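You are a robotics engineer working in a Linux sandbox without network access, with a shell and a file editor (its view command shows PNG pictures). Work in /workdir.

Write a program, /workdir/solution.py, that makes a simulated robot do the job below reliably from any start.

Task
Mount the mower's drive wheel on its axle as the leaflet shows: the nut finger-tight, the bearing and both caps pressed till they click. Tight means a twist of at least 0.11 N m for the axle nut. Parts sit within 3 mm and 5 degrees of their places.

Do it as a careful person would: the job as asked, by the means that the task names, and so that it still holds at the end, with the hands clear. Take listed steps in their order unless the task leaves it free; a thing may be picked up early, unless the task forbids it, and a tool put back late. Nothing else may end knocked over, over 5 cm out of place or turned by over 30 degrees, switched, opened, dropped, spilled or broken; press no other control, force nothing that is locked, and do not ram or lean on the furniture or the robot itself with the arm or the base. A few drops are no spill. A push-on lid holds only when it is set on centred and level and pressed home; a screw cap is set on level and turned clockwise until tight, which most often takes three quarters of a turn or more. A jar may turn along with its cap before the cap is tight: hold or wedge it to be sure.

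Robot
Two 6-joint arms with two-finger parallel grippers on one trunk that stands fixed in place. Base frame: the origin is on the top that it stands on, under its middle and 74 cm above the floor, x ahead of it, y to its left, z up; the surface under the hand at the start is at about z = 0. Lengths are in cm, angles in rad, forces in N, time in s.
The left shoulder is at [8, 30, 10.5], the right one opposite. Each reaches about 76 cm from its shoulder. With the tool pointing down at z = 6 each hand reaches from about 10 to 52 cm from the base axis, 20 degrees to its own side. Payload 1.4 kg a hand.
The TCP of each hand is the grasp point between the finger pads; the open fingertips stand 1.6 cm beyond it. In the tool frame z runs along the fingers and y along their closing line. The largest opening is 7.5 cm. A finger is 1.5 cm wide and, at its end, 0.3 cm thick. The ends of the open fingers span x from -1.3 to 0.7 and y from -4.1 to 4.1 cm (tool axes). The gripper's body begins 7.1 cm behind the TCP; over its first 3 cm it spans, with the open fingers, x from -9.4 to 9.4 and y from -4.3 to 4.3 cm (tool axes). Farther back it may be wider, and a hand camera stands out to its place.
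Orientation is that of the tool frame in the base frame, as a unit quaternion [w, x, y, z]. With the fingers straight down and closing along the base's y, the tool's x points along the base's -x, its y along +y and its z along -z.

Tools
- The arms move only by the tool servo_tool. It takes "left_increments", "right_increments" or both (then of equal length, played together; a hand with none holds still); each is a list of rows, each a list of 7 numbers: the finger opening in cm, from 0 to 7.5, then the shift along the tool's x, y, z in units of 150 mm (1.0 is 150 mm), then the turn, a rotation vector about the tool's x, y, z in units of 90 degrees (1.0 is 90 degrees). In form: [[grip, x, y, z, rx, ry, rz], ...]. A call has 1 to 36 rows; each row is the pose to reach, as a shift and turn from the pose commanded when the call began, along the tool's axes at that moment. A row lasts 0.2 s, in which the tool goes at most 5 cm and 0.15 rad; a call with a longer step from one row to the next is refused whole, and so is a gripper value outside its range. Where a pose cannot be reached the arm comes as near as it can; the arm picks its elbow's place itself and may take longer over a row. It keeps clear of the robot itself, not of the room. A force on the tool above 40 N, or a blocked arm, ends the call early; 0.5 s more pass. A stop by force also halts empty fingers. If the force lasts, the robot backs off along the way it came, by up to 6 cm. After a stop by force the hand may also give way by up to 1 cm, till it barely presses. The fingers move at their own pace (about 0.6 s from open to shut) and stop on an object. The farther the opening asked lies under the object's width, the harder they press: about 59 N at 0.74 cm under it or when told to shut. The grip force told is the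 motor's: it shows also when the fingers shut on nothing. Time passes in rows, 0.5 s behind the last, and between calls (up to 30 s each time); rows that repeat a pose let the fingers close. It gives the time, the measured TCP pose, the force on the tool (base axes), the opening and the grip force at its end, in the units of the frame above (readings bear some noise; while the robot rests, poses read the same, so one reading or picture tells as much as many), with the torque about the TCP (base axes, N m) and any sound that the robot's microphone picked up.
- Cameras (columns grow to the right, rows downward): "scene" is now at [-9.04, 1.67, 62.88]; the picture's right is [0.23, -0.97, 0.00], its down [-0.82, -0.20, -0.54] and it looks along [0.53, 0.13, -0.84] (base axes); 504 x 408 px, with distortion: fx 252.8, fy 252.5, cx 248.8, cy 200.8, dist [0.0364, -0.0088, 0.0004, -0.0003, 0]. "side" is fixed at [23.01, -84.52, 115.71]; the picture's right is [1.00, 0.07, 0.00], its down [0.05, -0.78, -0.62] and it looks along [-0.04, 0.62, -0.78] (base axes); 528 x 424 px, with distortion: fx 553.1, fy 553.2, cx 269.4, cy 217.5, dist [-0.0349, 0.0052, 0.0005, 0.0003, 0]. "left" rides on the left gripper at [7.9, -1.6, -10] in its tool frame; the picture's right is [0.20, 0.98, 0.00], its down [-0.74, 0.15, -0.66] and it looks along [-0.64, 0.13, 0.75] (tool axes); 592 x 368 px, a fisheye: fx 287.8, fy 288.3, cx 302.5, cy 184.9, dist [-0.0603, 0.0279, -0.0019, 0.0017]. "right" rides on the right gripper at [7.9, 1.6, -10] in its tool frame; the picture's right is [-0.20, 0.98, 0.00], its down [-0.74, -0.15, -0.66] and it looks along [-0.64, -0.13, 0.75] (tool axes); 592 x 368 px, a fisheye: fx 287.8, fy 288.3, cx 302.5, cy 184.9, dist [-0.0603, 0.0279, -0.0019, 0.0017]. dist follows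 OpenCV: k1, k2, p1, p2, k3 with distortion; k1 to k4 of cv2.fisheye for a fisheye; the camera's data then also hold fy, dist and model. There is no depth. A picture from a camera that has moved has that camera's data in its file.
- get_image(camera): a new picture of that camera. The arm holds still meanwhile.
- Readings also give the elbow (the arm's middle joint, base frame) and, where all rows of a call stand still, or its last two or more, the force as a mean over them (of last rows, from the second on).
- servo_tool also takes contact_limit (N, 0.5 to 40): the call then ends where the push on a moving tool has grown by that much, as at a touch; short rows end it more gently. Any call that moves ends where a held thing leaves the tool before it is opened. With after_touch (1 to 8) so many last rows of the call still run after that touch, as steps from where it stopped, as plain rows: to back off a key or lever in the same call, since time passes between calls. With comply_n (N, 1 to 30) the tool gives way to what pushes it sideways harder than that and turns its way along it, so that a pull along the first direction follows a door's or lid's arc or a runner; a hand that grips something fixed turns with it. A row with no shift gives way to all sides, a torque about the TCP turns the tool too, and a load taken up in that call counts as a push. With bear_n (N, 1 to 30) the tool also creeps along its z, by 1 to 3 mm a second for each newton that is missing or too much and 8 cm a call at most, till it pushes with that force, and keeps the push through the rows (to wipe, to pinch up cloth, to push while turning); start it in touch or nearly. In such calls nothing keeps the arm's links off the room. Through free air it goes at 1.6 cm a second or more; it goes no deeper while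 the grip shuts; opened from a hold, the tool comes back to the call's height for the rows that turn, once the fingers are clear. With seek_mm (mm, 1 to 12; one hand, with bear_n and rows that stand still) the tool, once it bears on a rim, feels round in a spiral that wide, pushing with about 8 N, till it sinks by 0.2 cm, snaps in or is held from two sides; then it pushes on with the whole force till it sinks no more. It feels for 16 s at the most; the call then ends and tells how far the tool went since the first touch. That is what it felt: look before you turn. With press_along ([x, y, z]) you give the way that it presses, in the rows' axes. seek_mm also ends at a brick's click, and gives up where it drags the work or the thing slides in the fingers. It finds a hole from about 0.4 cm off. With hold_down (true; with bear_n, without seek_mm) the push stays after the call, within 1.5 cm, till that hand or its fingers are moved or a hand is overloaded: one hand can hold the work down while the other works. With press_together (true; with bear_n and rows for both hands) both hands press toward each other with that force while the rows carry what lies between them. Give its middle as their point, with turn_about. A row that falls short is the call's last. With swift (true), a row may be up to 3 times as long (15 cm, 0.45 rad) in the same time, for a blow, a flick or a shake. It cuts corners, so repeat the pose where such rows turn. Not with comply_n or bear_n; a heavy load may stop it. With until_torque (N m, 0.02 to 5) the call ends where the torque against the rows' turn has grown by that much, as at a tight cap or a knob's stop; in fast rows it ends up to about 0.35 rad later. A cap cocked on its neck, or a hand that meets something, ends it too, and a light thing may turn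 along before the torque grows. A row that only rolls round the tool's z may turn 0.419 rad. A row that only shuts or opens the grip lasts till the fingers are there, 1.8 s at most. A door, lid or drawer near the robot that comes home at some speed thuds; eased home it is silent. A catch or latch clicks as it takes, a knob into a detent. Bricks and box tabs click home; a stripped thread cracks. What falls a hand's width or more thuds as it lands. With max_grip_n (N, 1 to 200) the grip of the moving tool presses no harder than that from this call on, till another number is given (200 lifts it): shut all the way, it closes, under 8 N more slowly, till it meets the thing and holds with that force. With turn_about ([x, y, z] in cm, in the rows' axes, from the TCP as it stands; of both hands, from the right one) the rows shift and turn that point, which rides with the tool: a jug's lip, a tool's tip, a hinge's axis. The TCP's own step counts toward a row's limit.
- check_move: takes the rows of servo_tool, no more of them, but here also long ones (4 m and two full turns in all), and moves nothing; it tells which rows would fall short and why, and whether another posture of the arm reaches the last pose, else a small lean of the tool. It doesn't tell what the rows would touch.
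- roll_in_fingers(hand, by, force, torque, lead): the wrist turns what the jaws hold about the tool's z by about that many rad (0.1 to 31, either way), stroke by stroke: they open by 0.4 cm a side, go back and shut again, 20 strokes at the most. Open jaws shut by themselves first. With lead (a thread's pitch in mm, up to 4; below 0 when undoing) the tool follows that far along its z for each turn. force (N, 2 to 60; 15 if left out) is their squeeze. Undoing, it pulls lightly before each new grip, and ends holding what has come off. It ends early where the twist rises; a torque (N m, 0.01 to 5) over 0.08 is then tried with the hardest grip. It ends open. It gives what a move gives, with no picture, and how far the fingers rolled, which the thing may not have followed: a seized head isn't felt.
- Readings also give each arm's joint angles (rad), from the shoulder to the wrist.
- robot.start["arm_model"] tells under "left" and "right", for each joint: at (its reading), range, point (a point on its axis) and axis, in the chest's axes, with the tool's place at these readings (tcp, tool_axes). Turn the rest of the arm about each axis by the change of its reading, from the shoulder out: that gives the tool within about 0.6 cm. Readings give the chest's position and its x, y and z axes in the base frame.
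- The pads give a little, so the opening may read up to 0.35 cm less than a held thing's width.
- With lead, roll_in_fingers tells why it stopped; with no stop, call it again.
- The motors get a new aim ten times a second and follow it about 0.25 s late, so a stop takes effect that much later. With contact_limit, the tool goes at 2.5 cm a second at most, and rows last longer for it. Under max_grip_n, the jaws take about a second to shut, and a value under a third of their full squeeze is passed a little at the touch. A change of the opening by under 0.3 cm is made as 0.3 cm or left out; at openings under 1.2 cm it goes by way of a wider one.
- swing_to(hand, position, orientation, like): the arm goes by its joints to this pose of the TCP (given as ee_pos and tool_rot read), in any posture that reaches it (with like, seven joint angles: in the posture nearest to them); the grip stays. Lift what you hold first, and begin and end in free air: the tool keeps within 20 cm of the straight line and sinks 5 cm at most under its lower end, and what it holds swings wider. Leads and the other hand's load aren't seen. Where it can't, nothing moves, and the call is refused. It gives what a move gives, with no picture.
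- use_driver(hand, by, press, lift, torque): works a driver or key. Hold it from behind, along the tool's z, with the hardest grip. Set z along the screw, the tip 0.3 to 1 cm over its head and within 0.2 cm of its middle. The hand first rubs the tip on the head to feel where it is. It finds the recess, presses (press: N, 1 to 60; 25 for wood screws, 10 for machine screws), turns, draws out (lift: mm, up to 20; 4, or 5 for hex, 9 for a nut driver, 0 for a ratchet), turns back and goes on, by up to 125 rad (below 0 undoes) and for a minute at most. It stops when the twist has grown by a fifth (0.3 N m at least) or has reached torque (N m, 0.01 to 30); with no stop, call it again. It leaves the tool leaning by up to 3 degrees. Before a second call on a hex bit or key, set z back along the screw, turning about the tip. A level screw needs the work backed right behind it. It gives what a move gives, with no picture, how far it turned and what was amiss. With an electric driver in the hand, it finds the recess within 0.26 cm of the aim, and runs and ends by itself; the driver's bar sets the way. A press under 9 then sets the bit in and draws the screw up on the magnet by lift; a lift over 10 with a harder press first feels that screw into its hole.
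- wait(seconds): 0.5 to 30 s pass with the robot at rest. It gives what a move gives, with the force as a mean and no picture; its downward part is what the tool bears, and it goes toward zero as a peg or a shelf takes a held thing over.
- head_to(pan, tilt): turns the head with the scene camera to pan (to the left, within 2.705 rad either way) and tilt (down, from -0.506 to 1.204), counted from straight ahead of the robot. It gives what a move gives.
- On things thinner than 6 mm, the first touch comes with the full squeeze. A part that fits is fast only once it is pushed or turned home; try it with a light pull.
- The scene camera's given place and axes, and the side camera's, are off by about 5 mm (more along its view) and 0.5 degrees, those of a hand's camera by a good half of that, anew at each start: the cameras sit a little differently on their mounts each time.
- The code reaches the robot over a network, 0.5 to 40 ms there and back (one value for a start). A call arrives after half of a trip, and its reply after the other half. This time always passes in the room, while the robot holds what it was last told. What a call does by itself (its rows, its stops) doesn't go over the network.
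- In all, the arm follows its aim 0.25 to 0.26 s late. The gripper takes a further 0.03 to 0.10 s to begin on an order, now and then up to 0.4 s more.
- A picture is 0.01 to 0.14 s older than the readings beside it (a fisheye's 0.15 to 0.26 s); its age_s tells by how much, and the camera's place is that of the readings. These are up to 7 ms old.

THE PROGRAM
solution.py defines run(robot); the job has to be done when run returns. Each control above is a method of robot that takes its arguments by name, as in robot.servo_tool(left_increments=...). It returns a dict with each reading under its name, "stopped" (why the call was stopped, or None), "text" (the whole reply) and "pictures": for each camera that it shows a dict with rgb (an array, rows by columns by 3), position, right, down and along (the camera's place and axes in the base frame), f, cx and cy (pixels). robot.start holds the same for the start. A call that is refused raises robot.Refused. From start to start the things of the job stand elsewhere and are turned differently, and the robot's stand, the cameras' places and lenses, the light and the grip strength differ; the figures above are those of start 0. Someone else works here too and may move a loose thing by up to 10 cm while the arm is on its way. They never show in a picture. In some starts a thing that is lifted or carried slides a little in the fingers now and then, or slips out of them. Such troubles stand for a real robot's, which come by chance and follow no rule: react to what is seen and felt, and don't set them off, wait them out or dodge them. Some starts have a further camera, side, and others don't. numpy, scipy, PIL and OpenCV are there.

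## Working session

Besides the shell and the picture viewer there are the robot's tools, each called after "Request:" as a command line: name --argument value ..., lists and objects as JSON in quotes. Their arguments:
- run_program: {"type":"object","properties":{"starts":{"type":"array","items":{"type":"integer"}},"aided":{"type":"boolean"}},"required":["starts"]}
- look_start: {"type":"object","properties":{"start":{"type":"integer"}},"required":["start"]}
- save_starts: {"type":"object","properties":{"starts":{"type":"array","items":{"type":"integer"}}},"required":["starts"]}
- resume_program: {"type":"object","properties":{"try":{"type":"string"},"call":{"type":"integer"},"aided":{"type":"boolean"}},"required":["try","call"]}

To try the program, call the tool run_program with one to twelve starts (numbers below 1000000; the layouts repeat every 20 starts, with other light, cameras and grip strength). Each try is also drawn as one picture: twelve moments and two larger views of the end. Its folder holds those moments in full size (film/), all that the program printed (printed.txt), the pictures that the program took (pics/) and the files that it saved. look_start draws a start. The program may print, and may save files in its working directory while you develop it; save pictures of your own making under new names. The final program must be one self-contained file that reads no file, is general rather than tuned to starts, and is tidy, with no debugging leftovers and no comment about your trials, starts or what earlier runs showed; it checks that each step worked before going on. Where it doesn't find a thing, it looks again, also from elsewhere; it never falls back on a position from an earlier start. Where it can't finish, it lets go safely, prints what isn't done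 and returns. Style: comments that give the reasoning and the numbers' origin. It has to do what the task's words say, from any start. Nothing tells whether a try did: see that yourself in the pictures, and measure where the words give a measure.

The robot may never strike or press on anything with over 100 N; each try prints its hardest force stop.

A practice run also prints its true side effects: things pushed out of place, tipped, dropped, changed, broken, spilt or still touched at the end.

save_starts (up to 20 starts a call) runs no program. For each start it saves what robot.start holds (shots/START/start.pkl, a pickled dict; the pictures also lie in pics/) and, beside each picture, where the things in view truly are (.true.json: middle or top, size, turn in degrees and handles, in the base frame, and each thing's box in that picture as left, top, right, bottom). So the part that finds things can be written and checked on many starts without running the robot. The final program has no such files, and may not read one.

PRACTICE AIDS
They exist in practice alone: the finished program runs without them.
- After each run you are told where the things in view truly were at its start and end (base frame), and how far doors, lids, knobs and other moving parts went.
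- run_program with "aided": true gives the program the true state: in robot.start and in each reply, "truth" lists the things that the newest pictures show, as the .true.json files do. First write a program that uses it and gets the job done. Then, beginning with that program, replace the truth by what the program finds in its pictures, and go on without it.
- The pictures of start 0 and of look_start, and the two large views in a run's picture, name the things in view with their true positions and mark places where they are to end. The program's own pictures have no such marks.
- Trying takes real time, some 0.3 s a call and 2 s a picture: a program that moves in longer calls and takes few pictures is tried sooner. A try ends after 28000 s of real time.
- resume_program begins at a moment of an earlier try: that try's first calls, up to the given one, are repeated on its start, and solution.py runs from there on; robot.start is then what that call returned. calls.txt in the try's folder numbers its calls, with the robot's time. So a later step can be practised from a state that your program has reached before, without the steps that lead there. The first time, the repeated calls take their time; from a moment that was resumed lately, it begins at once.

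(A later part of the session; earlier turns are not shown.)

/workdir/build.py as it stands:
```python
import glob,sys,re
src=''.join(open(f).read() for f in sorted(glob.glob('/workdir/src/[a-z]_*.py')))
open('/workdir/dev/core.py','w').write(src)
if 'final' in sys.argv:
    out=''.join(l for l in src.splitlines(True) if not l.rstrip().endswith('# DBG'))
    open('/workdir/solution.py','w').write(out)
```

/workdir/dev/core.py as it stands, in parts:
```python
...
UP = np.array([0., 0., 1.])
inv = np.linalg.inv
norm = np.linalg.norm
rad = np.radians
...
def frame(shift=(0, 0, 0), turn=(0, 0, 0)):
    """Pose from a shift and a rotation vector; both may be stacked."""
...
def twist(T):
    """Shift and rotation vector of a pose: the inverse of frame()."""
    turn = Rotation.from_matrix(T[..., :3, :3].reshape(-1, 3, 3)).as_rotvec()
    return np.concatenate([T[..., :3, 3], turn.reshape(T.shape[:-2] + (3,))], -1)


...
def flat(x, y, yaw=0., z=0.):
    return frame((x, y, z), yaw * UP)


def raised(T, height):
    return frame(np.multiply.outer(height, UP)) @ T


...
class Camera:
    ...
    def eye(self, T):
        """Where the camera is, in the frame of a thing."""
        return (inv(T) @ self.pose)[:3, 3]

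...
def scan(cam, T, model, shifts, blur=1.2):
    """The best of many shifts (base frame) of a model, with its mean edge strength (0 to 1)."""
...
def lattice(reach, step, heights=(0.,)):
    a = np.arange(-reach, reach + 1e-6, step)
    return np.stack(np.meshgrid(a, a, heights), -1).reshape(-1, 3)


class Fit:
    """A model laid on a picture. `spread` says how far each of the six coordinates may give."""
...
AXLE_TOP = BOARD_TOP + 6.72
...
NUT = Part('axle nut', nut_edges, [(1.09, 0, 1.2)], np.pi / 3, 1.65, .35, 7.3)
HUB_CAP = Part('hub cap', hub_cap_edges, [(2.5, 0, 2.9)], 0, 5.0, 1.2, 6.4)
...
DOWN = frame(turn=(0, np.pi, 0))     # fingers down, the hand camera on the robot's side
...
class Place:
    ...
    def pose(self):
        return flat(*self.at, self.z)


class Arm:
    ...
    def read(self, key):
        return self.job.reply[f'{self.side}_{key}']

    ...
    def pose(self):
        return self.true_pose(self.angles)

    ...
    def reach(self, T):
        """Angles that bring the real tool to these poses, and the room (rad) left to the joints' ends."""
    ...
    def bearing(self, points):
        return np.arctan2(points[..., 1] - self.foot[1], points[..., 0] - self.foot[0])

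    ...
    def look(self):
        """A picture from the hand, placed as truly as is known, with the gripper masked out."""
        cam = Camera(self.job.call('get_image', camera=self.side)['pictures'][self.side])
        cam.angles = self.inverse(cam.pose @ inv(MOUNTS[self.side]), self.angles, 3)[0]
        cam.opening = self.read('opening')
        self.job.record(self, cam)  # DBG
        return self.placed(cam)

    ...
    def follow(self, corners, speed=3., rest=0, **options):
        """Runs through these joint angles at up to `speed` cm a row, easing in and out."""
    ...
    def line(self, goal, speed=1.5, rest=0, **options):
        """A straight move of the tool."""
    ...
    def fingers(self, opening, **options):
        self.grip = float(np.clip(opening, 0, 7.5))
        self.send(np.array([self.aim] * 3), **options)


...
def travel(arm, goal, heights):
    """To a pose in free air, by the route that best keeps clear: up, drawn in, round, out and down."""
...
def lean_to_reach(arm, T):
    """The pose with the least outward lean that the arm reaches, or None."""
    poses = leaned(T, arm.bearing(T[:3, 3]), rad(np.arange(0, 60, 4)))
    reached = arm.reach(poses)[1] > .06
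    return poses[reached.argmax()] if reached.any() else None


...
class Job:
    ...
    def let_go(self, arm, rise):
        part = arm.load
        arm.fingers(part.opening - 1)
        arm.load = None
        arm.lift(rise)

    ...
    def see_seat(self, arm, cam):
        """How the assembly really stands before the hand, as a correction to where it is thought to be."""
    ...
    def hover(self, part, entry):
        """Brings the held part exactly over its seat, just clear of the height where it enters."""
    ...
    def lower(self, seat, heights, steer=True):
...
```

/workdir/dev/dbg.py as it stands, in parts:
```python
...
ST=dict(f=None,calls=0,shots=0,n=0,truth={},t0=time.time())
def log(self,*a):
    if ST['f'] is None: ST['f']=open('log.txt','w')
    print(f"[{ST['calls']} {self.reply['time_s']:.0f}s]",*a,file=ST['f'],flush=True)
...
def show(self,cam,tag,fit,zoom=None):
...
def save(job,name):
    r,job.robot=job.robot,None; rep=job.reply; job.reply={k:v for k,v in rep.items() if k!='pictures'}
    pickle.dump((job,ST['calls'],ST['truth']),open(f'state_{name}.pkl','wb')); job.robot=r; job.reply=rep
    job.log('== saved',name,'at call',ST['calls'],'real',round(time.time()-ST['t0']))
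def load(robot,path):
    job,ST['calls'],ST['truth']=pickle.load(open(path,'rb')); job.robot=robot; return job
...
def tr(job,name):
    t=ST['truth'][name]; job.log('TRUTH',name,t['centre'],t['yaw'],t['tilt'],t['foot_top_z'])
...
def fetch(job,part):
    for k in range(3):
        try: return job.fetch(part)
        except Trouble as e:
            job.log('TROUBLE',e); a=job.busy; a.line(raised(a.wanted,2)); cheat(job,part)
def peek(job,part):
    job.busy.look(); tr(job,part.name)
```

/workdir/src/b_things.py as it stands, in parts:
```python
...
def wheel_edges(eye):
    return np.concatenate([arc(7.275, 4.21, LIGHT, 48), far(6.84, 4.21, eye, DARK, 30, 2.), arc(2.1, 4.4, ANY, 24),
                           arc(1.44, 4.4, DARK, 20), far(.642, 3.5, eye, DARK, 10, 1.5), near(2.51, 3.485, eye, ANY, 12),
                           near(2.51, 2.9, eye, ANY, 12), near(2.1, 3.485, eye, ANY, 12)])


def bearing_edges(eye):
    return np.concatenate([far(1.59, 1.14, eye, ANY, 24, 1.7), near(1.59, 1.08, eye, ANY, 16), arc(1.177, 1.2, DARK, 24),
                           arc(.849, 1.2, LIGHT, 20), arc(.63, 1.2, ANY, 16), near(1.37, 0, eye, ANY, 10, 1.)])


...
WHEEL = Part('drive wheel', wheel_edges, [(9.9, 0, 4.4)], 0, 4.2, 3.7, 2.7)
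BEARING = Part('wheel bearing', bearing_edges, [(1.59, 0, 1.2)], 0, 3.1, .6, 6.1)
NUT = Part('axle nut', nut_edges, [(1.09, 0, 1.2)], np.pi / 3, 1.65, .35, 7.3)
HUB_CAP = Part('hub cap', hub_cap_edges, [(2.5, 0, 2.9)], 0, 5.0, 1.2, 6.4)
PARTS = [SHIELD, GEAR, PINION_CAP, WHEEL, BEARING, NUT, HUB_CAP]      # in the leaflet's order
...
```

Request:
resume_program --try "019_start3" --call 342 --aided true

```text
start 3: the program ran to its end; ended at 704 s after 80 calls; force stops 0; side effects: none; picture: runs/020_start3/film.png
truly, at the start (base frame, cm): dust shield middle [35.9, -6.4, 0.8], turned 139.0 degrees; pinion gear middle [20.0, -0.7, 0.7], turned 26.0 degrees; drive wheel middle [37.2, 36.6, 2.2], turned 100.0 degrees; pinion cap middle [25.2, 10.6, 0.5], turned 125.0 degrees; wheel bearing middle [27.0, -22.4, 0.6], turned -172.0 degrees; axle nut middle [26.3, -36.9, 0.6], turned 123.0 degrees; hub cap middle [37.4, -27.9, 1.5], turned 105.0 degrees; carburetor middle [40.7, -49.5, 2.6], turned -102.0 degrees; insulator block middle [30.7, -49.3, 0.7], turned -82.0 degrees; hank of rope middle [69.0, -33.0, 4.4], turned -84.0 degrees; wheel leaflet middle [64.4, 10.0, 13.3], turned -95.0 degrees; carburetor gasket middle [37.0, -60.0, 1.5], turned -90.0 degrees; spacer plate middle [43.5, -60.0, 1.6], turned -90.0 degrees; gasket stand middle [37.0, -60.0, 0.7], turned -90.0 degrees; port gasket middle [30.5, -60.0, 1.5], turned -90.0 degrees; paint can middle [66.0, 64.0, 7.9], turned -70.0 degrees
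truly, at the end (base frame, cm): drive wheel middle [31.5, 16.0, 4.9], turned 66.0 degrees; wheel bearing middle [31.5, 16.0, 6.7], turned -59.0 degrees; axle nut middle [31.5, 16.0, 8.0], turned 36.0 degrees; hub cap middle [37.4, -27.9, 1.5], turned 105.0 degrees; insulator block middle [30.7, -49.3, 0.7], turned -82.0 degrees; port gasket middle [30.5, -60.0, 1.5], turned -90.0 degrees; wheel leaflet middle [64.4, 10.0, 13.3], turned -95.0 degrees; carburetor gasket middle [37.0, -60.0, 1.5], turned -90.0 degrees; gasket stand middle [37.0, -60.0, 0.7], turned -90.0 degrees; carburetor middle [40.7, -49.5, 2.6], turned -102.0 degrees; spacer plate middle [43.5, -60.0, 1.6], turned -90.0 degrees
```

```bash
cd /workdir; d=$(ls -d runs/* | tail -1); grep -v "calibrate\|stopped: None {}" $d/log.txt | cut -c1-200 | tail -90
```

```text
[343 468s] turned [  -0.03   -0.01    0.96   -0.63    0.11 -119.28] [2.6, -0.3, 2.8] [-0.13, 0.02, 0.06] 1.61 j5 lag -9.0 None
[345 475s] back [ 0.13  0.12  0.97  0.4  -0.13 -0.39] [0.8, -0.7, 0.0] [-0.01, -0.02, 0.0] 3.01 j5 lag 9.0 None
[346 476s] shut [-0.02 -0.04  0.99 -0.11  0.13 -0.05] [0.2, -0.6, -0.4] [-0.02, -0.03, 0.03] 1.65 j5 lag 2.0 None
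[347 481s] turned [  -0.02   -0.02    0.92   -0.51    0.17 -119.33] [3.2, -1.2, 1.9] [-0.04, 0.08, 0.1] 1.65 j5 lag -8.0 None
[349 488s] back [ 0.12  0.15  0.89  0.55 -0.19 -0.54] [2.3, -0.9, 1.7] [0.0, 0.02, -0.04] 2.94 j5 lag 12.0 None
[350 489s] shut [ 0.01 -0.07  0.9  -0.01  0.18 -0.15] [0.6, -1.6, -0.1] [0.04, 0.07, -0.01] 1.65 j5 lag 6.0 None
[351 494s] turned [  -0.02   -0.03    0.85   -0.38    0.54 -119.18] [1.8, -0.2, 1.6] [-0.12, -0.06, 0.02] 1.65 j5 lag -8.0 None
[352 494s] TRUTH axle nut [31.5, 16.0, 8.7] 37.0 0 [8.1, 9.3]
[354 501s] back [ 0.12  0.27  0.68  0.4  -0.14 -0.39] [3.3, -1.2, 0.4] [0.01, 0.04, -0.02] 2.94 j5 lag 7.0 None
[355 502s] shut [-0.03 -0.04  0.72 -0.36  0.13 -0.06] [0.5, -0.9, 0.6] [-0.07, -0.01, -0.02] 1.96 j5 lag 0.0 None
[356 507s] turned [  -0.09   -0.06    0.65   -0.75    0.05 -119.18] [4.5, -1.2, 2.9] [0.01, 0.02, 0.03] 1.96 j5 lag -11.0 None
[358 514s] back [ 0.    0.21  0.7   0.36 -0.29 -0.8 ] [2.6, -1.1, 1.4] [-0.01, 0.03, -0.03] 2.97 j5 lag 10.0 None
[359 516s] shut [-0.12 -0.03  0.75  0.    0.18 -0.05] [1.8, -1.6, 0.8] [0.04, 0.1, -0.03] 1.85 j5 lag -1.0 None
[360 520s] turned [   0.05    0.07    0.74   -0.19    0.17 -119.17] [3.4, -1.2, 2.0] [-0.09, 0.03, 0.05] 1.85 j5 lag -11.0 None
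[362 527s] back [ 0.02  0.21  0.78  0.56 -0.19 -0.54] [2.7, -2.4, 0.9] [0.01, 0.01, 0.0] 2.97 j5 lag 8.0 None
[363 528s] shut [-0.1   0.    0.75 -0.    0.18 -0.31] [0.2, -0.8, -0.7] [0.03, 0.02, -0.06] 1.85 j5 lag 4.0 None
[364 533s] turned [   0.07    0.03    0.68   -0.2     0.17 -119.33] [3.6, -1.9, 2.9] [-0.02, 0.05, 0.09] 1.85 j5 lag -7.0 None
[365 533s] TRUTH axle nut [31.5, 16.0, 8.5] 5.0 0 [7.9, 9.1]
[367 540s] back [ 0.04  0.25  0.54  0.41 -0.13 -0.29] [2.9, -1.1, 0.6] [0.02, 0.01, -0.05] 2.97 j5 lag 3.0 None
[368 541s] shut [-0.06 -0.04  0.52 -0.05  0.28 -0.06] [0.9, -1.6, 0.3] [0.02, -0.01, 0.01] 1.96 j5 lag 2.0 None
[369 546s] turned [   0.02    0.01    0.49   -0.19    0.17 -119.17] [2.1, -0.8, 2.3] [0.02, 0.05, 0.11] 1.96 j5 lag -11.0 None
[371 552s] back [-0.09 -0.01  0.56  0.21  0.02 -0.3 ] [1.5, -2.3, 0.8] [0.01, -0.01, -0.01] 2.97 j5 lag 4.0 None
[372 554s] shut [-0.09 -0.07  0.54 -0.05  0.03 -0.05] [4.3, -2.4, 0.6] [0.08, 0.07, -0.04] 1.96 j5 lag -1.0 None
[373 559s] turned [   0.01   -0.02    0.48   -0.38    0.54 -119.18] [4.1, -2.9, 1.8] [-0.02, 0.1, 0.09] 1.96 j5 lag -7.0 None
[375 565s] back [ 0.03  0.04  0.56  0.35 -0.03 -0.55] [2.3, -1.1, 1.2] [-0.02, -0.02, -0.02] 2.97 j5 lag 11.0 None
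[376 567s] shut [-0.03 -0.02  0.6  -0.1   0.13 -0.15] [-0.3, -0.5, 1.1] [0.0, 0.02, -0.06] 1.85 j5 lag 3.0 None
[377 572s] turned [  -0.03   -0.01    0.53   -0.44    0.05 -119.18] [2.9, -1.2, 2.1] [-0.08, 0.06, 0.1] 1.85 j5 lag -12.0 None
[378 572s] TRUTH axle nut [31.5, 16.0, 8.4] 9.0 0 [7.8, 9.0]
[380 578s] back [ 0.01  0.18  0.4   0.56 -0.19 -0.29] [1.9, -0.9, 0.1] [-0.05, 0.0, -0.02] 2.97 j5 lag 4.0 None
[381 580s] shut [-0.09 -0.07  0.51 -0.26  0.18 -0.06] [-0.7, -0.6, 0.2] [0.01, 0.05, 0.03] 1.78 j5 lag -0.0 None
[382 585s] turned [   0.08    0.05    0.49   -0.45    0.05 -119.33] [3.8, -1.6, 2.9] [-0.08, 0.1, 0.08] 1.65 j5 lag -8.0 None
[384 591s] back [ 0.04  0.26  0.43  0.61 -0.04 -0.55] [2.3, -1.4, 1.0] [0.03, 0.05, -0.04] 2.97 j5 lag 9.0 None
[385 592s] shut [-0.08 -0.02  0.48 -0.2   0.08 -0.05] [0.7, 0.4, -1.1] [0.0, 0.05, -0.01] 1.82 j5 lag -1.0 None
[386 598s] turned [  -0.13   -0.05    0.45   -0.75    0.05 -119.34] [4.0, -1.8, 2.8] [-0.07, 0.11, 0.1] 1.65 j5 lag -10.0 None
[388 604s] back [ 0.02  0.22  0.49  0.61 -0.04 -0.39] [2.2, 0.0, 1.1] [-0.04, 0.0, -0.03] 2.94 j5 lag 7.0 None
[389 606s] shut [-0.13 -0.02  0.51  0.01  0.18  0.1 ] [1.0, -1.0, 0.1] [-0.01, -0.01, -0.06] 1.65 j5 lag -4.0 None
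[390 611s] turned [   0.05    0.03    0.45   -0.2     0.47 -119.43] [3.2, -1.9, 2.7] [-0.07, 0.04, 0.07] 1.65 j5 lag -4.0 None
[391 611s] TRUTH axle nut [31.5, 16.0, 8.3] 37.0 0 [7.7, 8.9]
[393 617s] back [ 0.03  0.21  0.35  0.62 -0.29 -0.23] [1.8, -1.1, 1.6] [0.0, 0.02, -0.03] 2.94 j5 lag 2.0 None
[394 619s] shut [-0.13 -0.04  0.39  0.    0.18 -0.05] [2.4, -1.4, 0.2] [0.05, 0.12, -0.04] 1.65 j5 lag -1.0 None
[395 624s] turned [   0.05    0.05    0.35   -0.19    0.17 -119.33] [3.1, -1.1, 2.2] [-0.01, 0.11, 0.05] 1.65 j5 lag -8.0 None
[397 630s] back [ 0.02  0.16  0.4   0.35 -0.03 -0.45] [2.9, -1.5, 0.5] [-0.01, 0.01, -0.01] 2.94 j5 lag 7.0 None
[398 632s] shut [-0.08 -0.02  0.4   0.    0.18 -0.15] [1.7, -0.6, -0.3] [-0.01, -0.01, 0.0] 1.65 j5 lag 2.0 None
[399 636s] turned [   0.04    0.03    0.36   -0.07    0.23 -119.33] [0.8, -0.1, 0.8] [-0.13, -0.14, 0.03] 1.65 j5 lag -8.0 None
[401 642s] back [ 0.02  0.14  0.33  0.56 -0.19 -0.64] [2.4, -2.4, 1.5] [-0.06, 0.06, -0.02] 2.94 j5 lag 10.0 None
[402 644s] shut [-0.09 -0.05  0.34 -0.05  0.02 -0.15] [1.5, -1.0, 0.1] [0.06, 0.03, -0.04] 1.65 j5 lag 1.0 None
[403 649s] turned [   0.03    0.03    0.31   -0.07    0.24 -119.17] [2.4, -1.3, 0.5] [-0.09, -0.01, 0.04] 1.65 j5 lag -11.0 None
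[404 649s] TRUTH axle nut [31.5, 16.0, 8.1] 37.0 0 [7.5, 8.7]
[406 656s] back [ 0.1   0.11  0.21  0.3  -0.19 -0.39] [2.0, -0.9, 0.1] [-0.06, 0.0, 0.0] 2.94 j5 lag 8.0 None
[407 657s] shut [-0.09 -0.07  0.24 -0.1   0.13 -0.15] [3.0, -1.1, 1.5] [-0.05, 0.0, -0.08] 1.65 j5 lag 2.0 None
[408 662s] turned [  -0.04   -0.01    0.2    -0.25    0.29 -119.33] [2.6, -1.4, 3.4] [-0.08, -0.06, 0.09] 1.65 j5 lag -8.0 None
[410 668s] back [ 0.07  0.24  0.2   0.51 -0.09 -0.65] [1.9, -1.5, -0.5] [-0.02, 0.04, 0.0] 2.94 j5 lag 12.0 None
[411 670s] shut [-0.03 -0.05  0.21 -0.1   0.13 -0.15] [0.3, -0.6, 0.2] [0.03, 0.0, -0.02] 1.65 j5 lag 3.0 None
[412 675s] turned [  -0.01    0.02    0.15   -0.25    0.29 -119.33] [1.5, -1.0, 0.3] [-0.04, 0.03, 0.08] 1.65 j5 lag -8.0 None
[414 682s] back [ 0.09  0.11  0.08  0.4  -0.14 -0.39] [3.2, -1.4, 0.7] [0.0, 0.04, -0.02] 2.94 j5 lag 8.0 None
[415 683s] shut [-0.02 -0.03  0.16 -0.1   0.13 -0.15] [-0.7, 0.7, 0.3] [-0.04, -0.03, -0.02] 1.65 j5 lag 3.0 None
[416 689s] turned [  -0.03   -0.      0.11   -0.37    0.26 -118.35] [1.9, -0.3, 1.2] [0.02, 0.03, 0.25] 1.65 j5 lag -23.0 None
[417 689s] TRUTH axle nut [31.5, 16.0, 8.0] 38.0 0 [7.4, 8.6]
[419 696s] back [-0.02  0.2   0.    0.41 -0.14 -0.29] [4.2, -1.9, 0.6] [-0.02, 0.03, -0.08] 2.94 j5 lag 2.0 None
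[420 698s] shut [-0.15  0.02  0.16 -0.15  0.23  0.1 ] [-1.1, -0.9, -0.4] [0.03, -0.02, 0.03] 1.68 j5 lag -5.0 None
[421 698s]    call servo_tool {'until_torque': 0.25} stopped: stopped in row 19 (left hand): the held thing left the tool; the commanded pose is now the measured one {}
[421 704s] stopped [  -1.55   -1.14    0.12   -5.7     0.14 -114.44] [0.0, 0.0, -0.1] [-0.04, -0.04, -0.02] 0.0 j5 lag 0.0 None
[422 704s] TRUTH axle nut [31.5, 16.0, 8.0] 36.0 0 [7.4, 8.6]
[422 704s] == saved nut_stop at call 422 real 209
```

```bash
cd /workdir && cat > solution.py <<'EOF'
import sys
sys.path.insert(0,'/workdir/dev')
from dbg import *
def run(robot):
    job=load(robot,'/workdir/runs/019_start3/state_nut_set.pkl'); L,R=job.arms
    ST['calls']=419; job.reply=robot.start
    seat=frame((-.1,.04,.3))@job.gseat@flat(0,0,np.pi/2+.0909)
    z=.1
    L.aim=L.reach(raised(seat,z)@inv(L.hold))[0]+L.lag; L.grip=3.
    def st(tag): job.log(tag,np.round(twist(inv(seat)@L.pose@L.hold)*[1,1,1,57.3,57.3,57.3],2),L.read('force'),L.read('torque'),L.read('opening'),L.read('gripper_force'),'j5 lag',np.round((L.aim-L.angles)[5]*1e3),job.reply.get('heard'))
    L.fingers(0,max_grip_n=200); st('shut')
    for a in np.arange(1,22)*.015:
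        try: L.follow([L.reach(raised(seat,z)@frame(turn=-a*UP)@inv(L.hold))[0]],rest=2)
        except Trouble as t:
            st('stopped'); break
        st(f'{a:.3f}')
        if round(a/.015)%4==0: peek(job,NUT)
        if job.reply.get('heard'): break
    peek(job,NUT)
EOF
```

```text
(no output)
```

Request:
resume_program --try "020_start3" --call 419 --aided true

```text
start 3: the program ran to its end; ended at 721 s after 28 calls; force stops 0; side effects: wh nut is still touched; picture: runs/021_start3/film.png
truly, at the start (base frame, cm): dust shield middle [35.9, -6.4, 0.8], turned 139.0 degrees; pinion gear middle [20.0, -0.7, 0.7], turned 26.0 degrees; drive wheel middle [37.2, 36.6, 2.2], turned 100.0 degrees; pinion cap middle [25.2, 10.6, 0.5], turned 125.0 degrees; wheel bearing middle [27.0, -22.4, 0.6], turned -172.0 degrees; axle nut middle [26.3, -36.9, 0.6], turned 123.0 degrees; hub cap middle [37.4, -27.9, 1.5], turned 105.0 degrees; carburetor middle [40.7, -49.5, 2.6], turned -102.0 degrees; insulator block middle [30.7, -49.3, 0.7], turned -82.0 degrees; hank of rope middle [69.0, -33.0, 4.4], turned -84.0 degrees; wheel leaflet middle [64.4, 10.0, 13.3], turned -95.0 degrees; carburetor gasket middle [37.0, -60.0, 1.5], turned -90.0 degrees; spacer plate middle [43.5, -60.0, 1.6], turned -90.0 degrees; gasket stand middle [37.0, -60.0, 0.7], turned -90.0 degrees; port gasket middle [30.5, -60.0, 1.5], turned -90.0 degrees; paint can middle [66.0, 64.0, 7.9], turned -70.0 degrees
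truly, at the end (base frame, cm): drive wheel middle [31.5, 16.0, 4.9], turned 66.0 degrees; wheel bearing middle [31.5, 16.0, 6.7], turned -59.0 degrees; axle nut middle [31.5, 16.0, 8.0], turned 35.0 degrees; hub cap middle [37.4, -27.9, 1.5], turned 105.0 degrees; insulator block middle [30.7, -49.3, 0.7], turned -82.0 degrees; port gasket middle [30.5, -60.0, 1.5], turned -90.0 degrees; carburetor gasket middle [37.0, -60.0, 1.5], turned -90.0 degrees; gasket stand middle [37.0, -60.0, 0.7], turned -90.0 degrees; wheel leaflet middle [64.4, 10.0, 13.3], turned -95.0 degrees; carburetor middle [40.7, -49.5, 2.6], turned -102.0 degrees; spacer plate middle [43.5, -60.0, 1.6], turned -90.0 degrees
```

```bash
cd /workdir; d=$(ls -d runs/* | tail -1); grep -v "calibrate\|stopped: None {}" $d/log.txt | cut -c1-200 | tail -40; cat $d/printed.txt
```

```text
[420 697s] shut [-0.15 -0.02  0.11 -0.04  0.03  0.52] [2.1, -0.5, 0.7] [0.03, -0.06, 0.09] 1.65 60.0 j5 lag -13.0 None
[421 698s] 0.015 [-0.14 -0.03  0.11 -0.09  0.13  0.52] [1.1, -1.7, 1.0] [0.23, 0.05, 0.2] 1.65 59.7 j5 lag -27.0 None
[422 699s] 0.030 [-0.12  0.    0.11  0.06  0.08  0.11] [-1.4, -1.3, 0.1] [0.13, 0.06, 0.18] 1.61 59.8 j5 lag -34.0 None
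[423 700s] 0.045 [-0.13  0.    0.12 -0.06  0.27 -0.98] [-1.6, -2.6, 1.5] [0.26, 0.06, 0.21] 1.61 60.2 j5 lag -29.0 None
[424 702s] 0.060 [-0.11 -0.    0.12 -0.01  0.16 -1.65] [-4.1, -0.4, 0.2] [0.09, 0.02, 0.26] 1.61 60.6 j5 lag -32.0 None
[425 702s] TRUTH axle nut [31.5, 16.0, 8.0] 36.0 0 [7.4, 8.6]
[426 703s] 0.075 [-0.11 -0.    0.12  0.09  0.21 -1.74] [-3.9, -0.8, -0.1] [0.09, -0.01, 0.39] 1.61 60.3 j5 lag -45.0 None
[427 704s] 0.090 [-0.14  0.01  0.11  0.14  0.11 -1.9 ] [-3.1, -0.4, 0.1] [0.06, -0.02, 0.47] 1.61 59.7 j5 lag -59.0 None
[428 705s] 0.105 [-0.19  0.03  0.11 -0.01  0.16 -2.16] [-1.9, -1.9, 0.5] [0.26, 0.16, 0.53] 1.61 60.2 j5 lag -71.0 None
[429 706s] 0.120 [-0.15  0.03  0.11  0.09  0.2  -2.57] [-3.5, -2.3, -0.6] [0.27, 0.1, 0.61] 1.65 59.6 j5 lag -76.0 None
[430 706s] TRUTH axle nut [31.5, 16.0, 8.0] 35.0 0 [7.4, 8.6]
[431 707s] 0.135 [-0.19  0.04  0.1   0.44  0.24 -3.33] [-1.4, -0.8, -0.1] [-0.12, -0.15, 0.72] 1.65 60.2 j5 lag -77.0 None
[432 708s] 0.150 [-0.17  0.03  0.1   0.38  0.34 -3.75] [-3.1, -0.7, 0.1] [0.23, -0.01, 0.71] 1.65 60.1 j5 lag -83.0 None
[433 709s] 0.165 [-0.18  0.04  0.1   0.22  0.39 -4.52] [-2.7, -2.5, 0.3] [0.21, 0.11, 0.74] 1.65 60.1 j5 lag -85.0 None
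[434 710s] 0.180 [-0.19  0.04  0.1   0.06  0.43 -5.19] [-2.6, -1.0, 0.0] [0.01, 0.05, 0.81] 1.65 59.8 j5 lag -89.0 None
[435 710s] TRUTH axle nut [31.5, 16.0, 8.0] 35.0 0 [7.4, 8.6]
[436 712s] 0.195 [-0.21  0.04  0.1   0.46  0.62 -6.31] [-1.0, -1.5, 0.3] [0.01, 0.0, 0.78] 1.68 60.3 j5 lag -81.0 None
[437 713s] 0.210 [-0.18  0.04  0.1   0.56  0.66 -7.08] [-3.4, -1.6, -0.1] [0.16, 0.15, 0.73] 1.68 59.9 j5 lag -81.0 None
[438 714s] 0.225 [-0.19  0.07  0.11  0.6   0.55 -7.85] [-3.6, -0.1, -0.3] [0.08, 0.06, 0.72] 1.71 60.4 j5 lag -84.0 None
[439 715s] 0.240 [-0.19  0.06  0.11  0.54  0.64 -9.03] [-2.8, -0.4, 0.0] [0.11, 0.07, 0.68] 1.71 59.8 j5 lag -78.0 None
[440 715s] TRUTH axle nut [31.5, 16.0, 8.0] 35.0 0 [7.4, 8.6]
[441 716s] 0.255 [-0.19  0.06  0.11  0.48  0.74 -9.91] [-2.4, -1.5, 0.1] [0.23, 0.15, 0.7] 1.71 59.8 j5 lag -77.0 None
[442 717s] 0.270 [ -0.14   0.05   0.12   0.53   0.62 -10.67] [-3.0, -1.4, -0.6] [0.15, 0.15, 0.65] 1.71 60.2 j5 lag -77.0 None
[443 718s] 0.285 [ -0.15   0.04   0.12   0.47   0.72 -11.7 ] [-3.7, -0.5, -0.5] [0.16, 0.16, 0.64] 1.75 60.2 j5 lag -74.0 None
[444 719s] 0.300 [ -0.13   0.03   0.12   0.51   0.6  -12.72] [-2.6, 0.8, -0.4] [-0.02, 0.12, 0.57] 1.75 60.4 j5 lag -71.0 None
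[445 719s] TRUTH axle nut [31.5, 16.0, 8.0] 35.0 0 [7.4, 8.6]
[446 720s] 0.315 [ -0.12   0.02   0.12   0.6    0.64 -13.95] [-1.9, 0.8, 0.5] [-0.08, 0.09, 0.58] 1.75 59.9 j5 lag -64.0 None
[447 720s] TRUTH axle nut [31.5, 16.0, 8.0] 35.0 0 [7.4, 8.6]
```

```bash
cd /workdir && cat > solution.py <<'EOF'
import sys
sys.path.insert(0,'/workdir/dev')
from dbg import *
def run(robot):
    job=load(robot,'/workdir/runs/019_start3/state_nut_set.pkl'); L,R=job.arms
    ST['calls']=426; job.reply=robot.start
    seat=frame((-.1,.04,.3))@job.gseat@flat(0,0,np.pi/2+.0909)
    L.aim=L.reach(raised(seat,.1)@frame(turn=-.075*UP)@inv(L.hold))[0]+L.lag; L.grip=0
    L.line(L.pose,rest=1)
    job.let_go(L,3); job.mounted[NUT]=job.seat(NUT)
    job.see_seat(L,L.look())
    fetch(job,HUB_CAP); tr(job,HUB_CAP.name)
    job.save('hub_held')
    job.gseat=seat=job.hover(HUB_CAP,AXLE_TOP+.2); e=AXLE_TOP-HUB_CAP.seat; tr(job,HUB_CAP.name)
    job.save('hub_hover')
    job.lower(seat,[2.4,2,1.6,1.2,.9]); peek(job,HUB_CAP)
    for h in np.arange(.6,-3.5,-.4):
        job.lower(seat,[h],False)
        if job.reply.get('heard'): break
        if h<.3: peek(job,HUB_CAP)
    peek(job,HUB_CAP)
    job.lower(seat,[0],False)
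    job.let_go(L,4); peek(job,HUB_CAP)
    job.save('hub_on')
EOF
```

```text
(no output)
```

Request:
resume_program --try "021_start3" --call 426 --aided true

```text
start 3: the program ran to its end; ended at 796 s after 66 calls; force stops 0; side effects: none; picture: runs/022_start3/film.png
truly, at the start (base frame, cm): dust shield middle [35.9, -6.4, 0.8], turned 139.0 degrees; pinion gear middle [20.0, -0.7, 0.7], turned 26.0 degrees; drive wheel middle [37.2, 36.6, 2.2], turned 100.0 degrees; pinion cap middle [25.2, 10.6, 0.5], turned 125.0 degrees; wheel bearing middle [27.0, -22.4, 0.6], turned -172.0 degrees; axle nut middle [26.3, -36.9, 0.6], turned 123.0 degrees; hub cap middle [37.4, -27.9, 1.5], turned 105.0 degrees; carburetor middle [40.7, -49.5, 2.6], turned -102.0 degrees; insulator block middle [30.7, -49.3, 0.7], turned -82.0 degrees; hank of rope middle [69.0, -33.0, 4.4], turned -84.0 degrees; wheel leaflet middle [64.4, 10.0, 13.3], turned -95.0 degrees; carburetor gasket middle [37.0, -60.0, 1.5], turned -90.0 degrees; spacer plate middle [43.5, -60.0, 1.6], turned -90.0 degrees; gasket stand middle [37.0, -60.0, 0.7], turned -90.0 degrees; port gasket middle [30.5, -60.0, 1.5], turned -90.0 degrees; paint can middle [66.0, 64.0, 7.9], turned -70.0 degrees
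truly, at the end (base frame, cm): drive wheel middle [31.5, 16.0, 4.9], turned 66.0 degrees; hub cap middle [31.5, 16.0, 7.6], turned -120.0 degrees; insulator block middle [30.7, -49.3, 0.7], turned -82.0 degrees; port gasket middle [30.5, -60.0, 1.5], turned -90.0 degrees; carburetor gasket middle [37.0, -60.0, 1.5], turned -90.0 degrees; gasket stand middle [37.0, -60.0, 0.7], turned -90.0 degrees; wheel leaflet middle [64.4, 10.0, 13.3], turned -95.0 degrees; carburetor middle [40.7, -49.5, 2.6], turned -102.0 degrees; spacer plate middle [43.5, -60.0, 1.6], turned -90.0 degrees
```

```bash
cd /workdir; d=$(ls -d runs/* | tail -1); grep -v "calibrate\|stopped: None {}\|settled\|travel" $d/log.txt | cut -c1-170 | tail -52; cat $d/printed.txt; python3 dev/mont.py -o /tmp/b.png -c 4 -s .6 $d/fits/*.png
```

```text
[430 707s]   seat moved [-0.05  0.02 -0.19  0.12 -0.05 -0.  ]
[430 707s]   fit 1 pic 1 seat: share 0.93 seen 0.68 [31.76 15.98  2.51  0.12 -0.05  0.52]
[430 707s] fetch hub cap [inf inf inf inf inf inf]
[430 707s]   ferry [np.float64(inf), np.float64(10.0)]
[433 718s]   fit 2 pic 2 hub cap: share 0.98 seen 1.00 [ 38.12 -27.77   0.01   0.01   0.08 105.01]
[436 722s]   fit 3 pic 3 hub cap: share 0.98 seen 1.00 [ 38.1  -27.72   0.03   0.01   0.09 105.01]
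[441 727s]   load moved [-0.05 -0.04  0.03  0.35 -0.33 -0.  ] opening 4.83
[441 727s]   fit 4 pic 4 held hub cap: share 0.94 seen 0.73 [ 38.15 -27.8    0.04   0.58  -0.01 105.49]
[443 729s]   load moved [ 0.01  0.01 -0.01 -0.08 -0.17  0.  ] opening 4.83
[443 729s]   fit 5 pic 5 held hub cap: share 0.88 seen 0.75 [ 37.86 -27.86   2.49   1.64   0.64 105.41]
[447 739s]   put down at [12.    3.11 -0.01 -0.    0.01 -2.79]
[451 750s] fetch hub cap [ 5.5  5.9  7.5  9.7 12.4 15.8]
[454 757s]   fit 6 pic 6 hub cap: share 1.00 seen 1.00 [  12.33    2.59    0.06    0.18   -0.04 -160.05]
[457 760s]   fit 7 pic 7 hub cap: share 0.97 seen 1.00 [  12.44    2.56    0.04   -0.     -0.09 -160.17]
[462 766s]   load moved [ 0.03  0.02  0.05  0.07 -0.25  0.02] opening 4.83
[462 766s]   fit 8 pic 8 held hub cap: share 0.89 seen 0.72 [  12.39    2.54    0.05   -0.37   -0.17 -160.26]
[464 768s]   load moved [ 0.01 -0.02 -0.   -0.27 -0.24 -0.  ] opening 4.83
[464 768s]   fit 9 pic 9 held hub cap: share 0.83 seen 0.72 [  12.3     2.72    2.69   -0.97    1.11 -160.2 ]
[464 768s] TRUTH hub cap [11.7, 3.2, 4.1] -161.0 1 [2.6, 5.6]
[464 768s] == saved hub_held at call 464 real 66
[470 776s]   load moved [ 0.   -0.01  0.04  0.45  0.13  0.02] opening 4.83
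[470 776s]   fit 10 pic 10 held hub cap: share 0.96 seen 0.72 [  31.79   15.9     9.7     0.25   -0.28 -119.38]
[470 776s]   seat moved [ 0.09  0.08 -0.19  0.08 -0.02 -0.  ]
[470 776s]   fit 11 pic 10 seat: share 0.93 seen 0.55 [31.91 16.04  2.51  0.08 -0.01  0.52]
[473 778s]   load moved [-0.    0.01 -0.01  0.35  0.02  0.02] opening 4.83
[473 778s]   fit 12 pic 11 held hub cap: share 0.93 seen 0.72 [  31.87   16.01    8.9     0.22   -0.33 -119.29]
[473 778s]   seat moved [ 0.09  0.07 -0.25  0.16  0.1  -0.  ]
[473 778s]   fit 13 pic 11 seat: share 0.95 seen 0.54 [31.9  16.03  2.45  0.16  0.1   0.52]
[473 778s] TRUTH hub cap [31.5, 16.0, 10.2] -120.0 0 [8.8, 11.7]
[473 778s] == saved hub_hover at call 473 real 75
[474 780s]   lower 2.40 at [-0.02 -0.09  2.26 -0.07 -0.07  0.14] F [-1.5, 0.4, -0.1]
[475 782s]   lower 2.00 at [-0.03  0.01  2.    0.15 -0.02  0.14] F [-0.2, -1.8, 1.5]
[476 783s]   lower 1.60 at [-0.04 -0.19  1.42 -0.32 -0.02  0.15] F [1.0, -1.1, 1.5]
[477 785s]   lower 1.20 at [-0.07  0.11  1.19  0.04 -0.05  0.14] F [-1.3, -0.5, 1.2]
[478 786s]   lower 0.90 at [-0.05  0.04  0.91 -0.1   0.04  0.14] F [0.7, -0.7, 1.7]
[479 786s] TRUTH hub cap [31.6, 16.0, 8.4] -120.0 1 [6.9, 9.9]
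[480 786s]   lower 0.60 at [-0.03 -0.04  0.51 -0.18 -0.1   0.14] F [0.1, -0.4, 1.2]
[481 787s]   lower 0.20 at [-0.05 -0.01  0.22 -0.18 -0.1   0.14] F [0.0, -0.4, 1.6]
[482 787s] TRUTH hub cap [31.5, 16.0, 7.7] -120.0 1 [6.2, 9.2]
[483 788s]   lower -0.20 at [-0.05 -0.    0.19 -0.18 -0.1   0.14] F [1.5, -1.6, 5.3]
[484 788s] TRUTH hub cap [31.5, 16.0, 7.7] -120.0 1 [6.2, 9.2]
[485 789s]   lower -0.60 at [-0.   -0.    0.15 -0.07 -0.07  0.14] F [4.0, -2.2, 8.2]
[486 789s] TRUTH hub cap [31.5, 16.0, 7.7] -120.0 1 [6.2, 9.1]
[487 789s]    call servo_tool {} stopped: None {'heard': 'snap'}
[487 790s]   lower -1.00 at [-0.02 -0.02  0.04  0.18 -0.13  0.13] F [3.5, -2.8, 10.7]
[488 790s] TRUTH hub cap [31.5, 16.0, 7.6] -120.0 0 [6.1, 9.0]
[489 792s]   lower 0.00 at [-0.03 -0.06  0.08  0.07 -0.16  0.14] F [-1.0, -0.4, 3.0]
[492 796s] TRUTH hub cap [31.5, 16.0, 7.6] -120.0 0 [6.1, 9.0]
[492 796s] == saved hub_on at call 492 real 98
```

View /tmp/b.png

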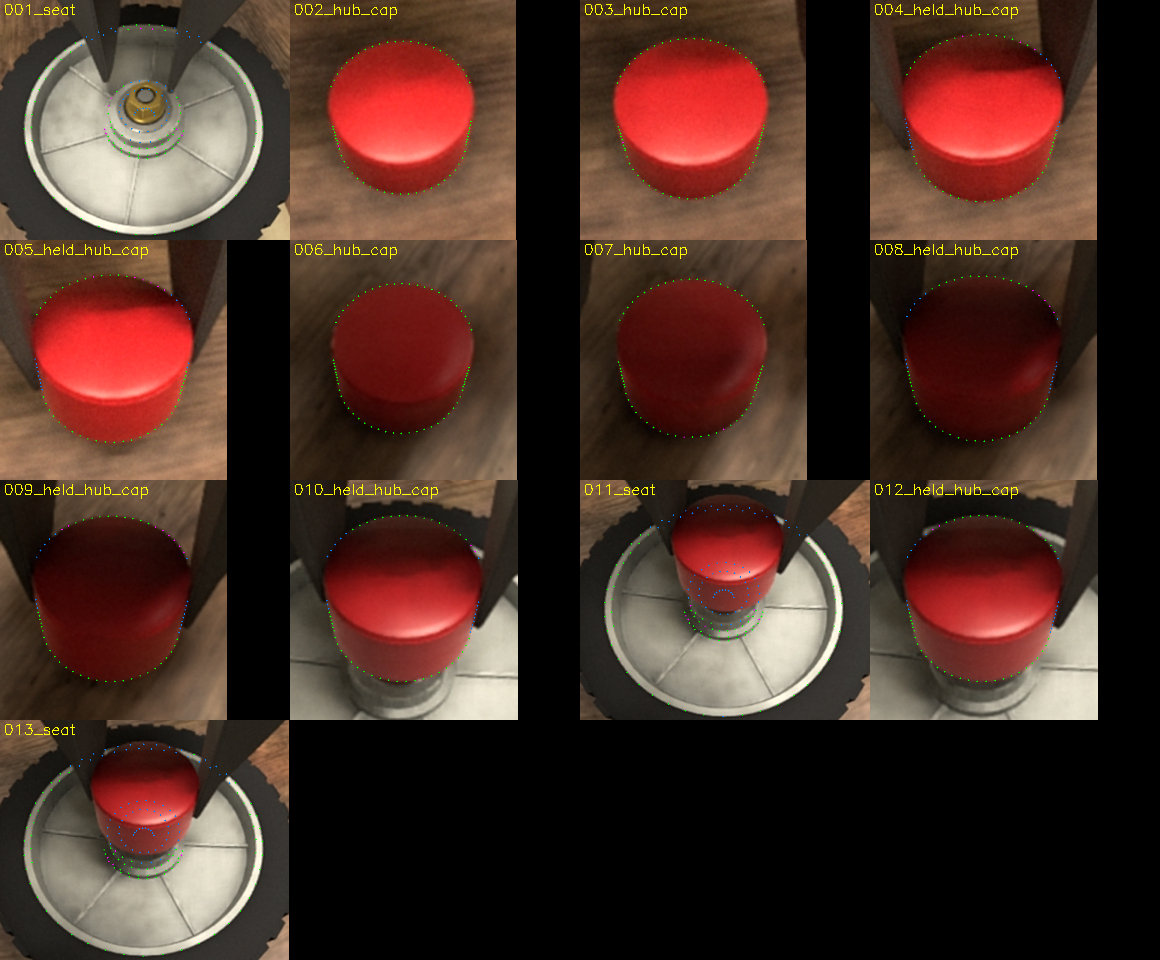

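```bash
cd /workdir && sed -i "s/5.0, 1.2, 6.4)/5.0, 1.2, 6.1)/" src/b_things.py && python3 build.py && cat > solution.py <<'EOF'
import sys
sys.path.insert(0,'/workdir/dev')
from dbg import *
def run(robot):
    job=load(robot,'/workdir/runs/016_start3/state_bearing_on.pkl'); arm,R=job.arms
    job.mounted[BEARING]=job.seat(BEARING); arm.grip=7.5
    heights=job.heights()
    for back, aside, z, yaw, lean, tip in ((0,0,11,0,0,0),(0,0,15,0,0,0),(5,0,21,0,25,0),(3,0,27,0,40,0),(0,5,14,-20,0,12),(0,0,11,-70,0,0),(0,0,16,-90,0,0),(9,0,13,0,0,0),(0,0,11,70,0,0),(0,0,16,90,0,0),(0,-4,18,40,10,-12),(0,0,10.5,30,0,0)):
        axle=job.base.pose[:3,3]; distance=norm(axle[:2]-arm.foot)
        out=flat(*arm.foot,arm.bearing(axle))@frame((min(distance,38)-back,aside,z))
        goal=lean_to_reach(arm,out@frame(turn=(rad(-tip),rad(-lean),0))@flat(0,0,rad(yaw))@DOWN)
        if goal is None: continue
        travel(arm,goal,heights); cam=arm.look()
        T=job.mounted[WHEEL]
        T=scan(cam,T,wheel_edges(cam.eye(T)),lattice(.8,.1,(-.4,-.2,0)))[1]
        job.show(cam,'wheel',Fit(cam,wheel_edges,T,np.r_[[1]*3,[rad(.3)]*2,1e-4]))
        T=job.mounted[BEARING]
        T=scan(cam,T,bearing_edges(cam.eye(T)),lattice(.8,.05))[1]
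        job.show(cam,'bearing',Fit(cam,bearing_edges,T,np.r_[[1]*3,[rad(.3)]*2,1e-4]))
EOF
```

```text
(no output)
```

Request:
resume_program --try "016_start3" --call 283 --aided true

```text
start 3: the program ran to its end; ended at 410 s after 24 calls; force stops 0; side effects: none; picture: runs/023_start3/film.png
truly, at the start (base frame, cm): dust shield middle [35.9, -6.4, 0.8], turned 139.0 degrees; pinion gear middle [20.0, -0.7, 0.7], turned 26.0 degrees; drive wheel middle [37.2, 36.6, 2.2], turned 100.0 degrees; pinion cap middle [25.2, 10.6, 0.5], turned 125.0 degrees; wheel bearing middle [27.0, -22.4, 0.6], turned -172.0 degrees; axle nut middle [26.3, -36.9, 0.6], turned 123.0 degrees; hub cap middle [37.4, -27.9, 1.5], turned 105.0 degrees; carburetor middle [40.7, -49.5, 2.6], turned -102.0 degrees; insulator block middle [30.7, -49.3, 0.7], turned -82.0 degrees; hank of rope middle [69.0, -33.0, 4.4], turned -84.0 degrees; wheel leaflet middle [64.4, 10.0, 13.3], turned -95.0 degrees; carburetor gasket middle [37.0, -60.0, 1.5], turned -90.0 degrees; spacer plate middle [43.5, -60.0, 1.6], turned -90.0 degrees; gasket stand middle [37.0, -60.0, 0.7], turned -90.0 degrees; port gasket middle [30.5, -60.0, 1.5], turned -90.0 degrees; paint can middle [66.0, 64.0, 7.9], turned -70.0 degrees
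truly, at the end (base frame, cm): drive wheel middle [31.5, 16.0, 4.9], turned 66.0 degrees; wheel bearing middle [31.5, 16.0, 6.7], turned -59.0 degrees; axle nut middle [26.3, -36.9, 0.6], turned 123.0 degrees; hub cap middle [37.4, -27.9, 1.5], turned 105.0 degrees; insulator block middle [30.7, -49.3, 0.7], turned -82.0 degrees; port gasket middle [30.5, -60.0, 1.5], turned -90.0 degrees; carburetor gasket middle [37.0, -60.0, 1.5], turned -90.0 degrees; gasket stand middle [37.0, -60.0, 0.7], turned -90.0 degrees; wheel leaflet middle [64.4, 10.0, 13.3], turned -95.0 degrees; carburetor middle [40.7, -49.5, 2.6], turned -102.0 degrees; spacer plate middle [43.5, -60.0, 1.6], turned -90.0 degrees
```

```bash
cd /workdir; d=$(ls -d runs/* | tail -1); grep "fit" $d/log.txt | cut -c1-170 | tail -52; cat $d/printed.txt; python3 dev/mont.py -o /tmp/b.png -c 2 -s 1.3 $d/fits/00[1278]*.png
```

```text
[285 374s]   fit 1 pic 1 wheel: share 0.77 seen 0.92 [31.92 15.93  2.47 -0.    0.    0.52]
[285 374s]   fit 2 pic 1 bearing: share 0.76 seen 1.00 [31.77 15.98  6.26  0.01  0.12  0.56]
[287 376s]   fit 3 pic 2 wheel: share 0.79 seen 0.95 [31.81 16.    2.44  0.04  0.05  0.52]
[287 376s]   fit 4 pic 2 bearing: share 0.80 seen 1.00 [31.63 16.05  6.39 -0.    0.02  0.56]
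[289 379s]   fit 5 pic 3 wheel: share 0.86 seen 0.95 [31.98 15.91  2.45  0.01 -0.12  0.52]
[289 379s]   fit 6 pic 3 bearing: share 0.85 seen 1.00 [31.59 16.08  6.46 -0.04 -0.01  0.56]
[291 382s]   fit 7 pic 4 wheel: share 1.00 seen 0.17 [32.04 15.99  2.51 -0.01 -0.02  0.52]
[291 382s]   fit 8 pic 4 bearing: share 0.00 seen 0.00 [31.01 15.13  6.1   0.    0.    0.56]
[293 385s]   fit 9 pic 5 wheel: share 0.77 seen 0.96 [31.81 15.83  2.48 -0.08  0.11  0.52]
[293 385s]   fit 10 pic 5 bearing: share 0.83 seen 1.00 [31.72 16.11  6.38  0.01  0.04  0.56]
[295 389s]   fit 11 pic 6 wheel: share 0.82 seen 0.92 [31.86 15.81  2.52  0.17 -0.04  0.52]
[295 389s]   fit 12 pic 6 bearing: share 0.75 seen 1.00 [31.85 15.93  6.25  0.07 -0.04  0.56]
[297 391s]   fit 13 pic 7 wheel: share 0.75 seen 0.95 [31.85 15.87  2.5   0.15 -0.1   0.52]
[297 391s]   fit 14 pic 7 bearing: share 0.81 seen 1.00 [31.84 15.92  6.17 -0.07  0.    0.56]
[299 396s]   fit 15 pic 8 wheel: share 0.77 seen 0.82 [31.93 15.91  2.44 -0.01  0.06  0.52]
[299 396s]   fit 16 pic 8 bearing: share 0.77 seen 1.00 [31.8  15.95  6.11 -0.02 -0.03  0.56]
[301 400s]   fit 17 pic 9 wheel: share 0.78 seen 0.93 [31.9  16.02  2.49  0.07 -0.    0.52]
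[301 400s]   fit 18 pic 9 bearing: share 0.82 seen 1.00 [31.81 15.9   6.25 -0.02  0.02  0.56]
[303 403s]   fit 19 pic 10 wheel: share 0.79 seen 0.96 [31.84 16.04  2.47 -0.   -0.11  0.52]
[303 403s]   fit 20 pic 10 bearing: share 0.88 seen 1.00 [31.77 15.89  6.35  0.05 -0.02  0.56]
[305 407s]   fit 21 pic 11 wheel: share 0.80 seen 1.00 [32.01 16.12  2.51  0.33 -0.22  0.52]
[305 407s]   fit 22 pic 11 bearing: share 0.75 seen 1.00 [31.84 15.98  6.26 -0.01 -0.02  0.56]
[307 410s]   fit 23 pic 12 wheel: share 0.78 seen 0.92 [31.94 15.99  2.47 -0.01 -0.01  0.52]
[307 410s]   fit 24 pic 12 bearing: share 0.79 seen 1.00 [31.77 15.95  6.26  0.04  0.04  0.56]
```

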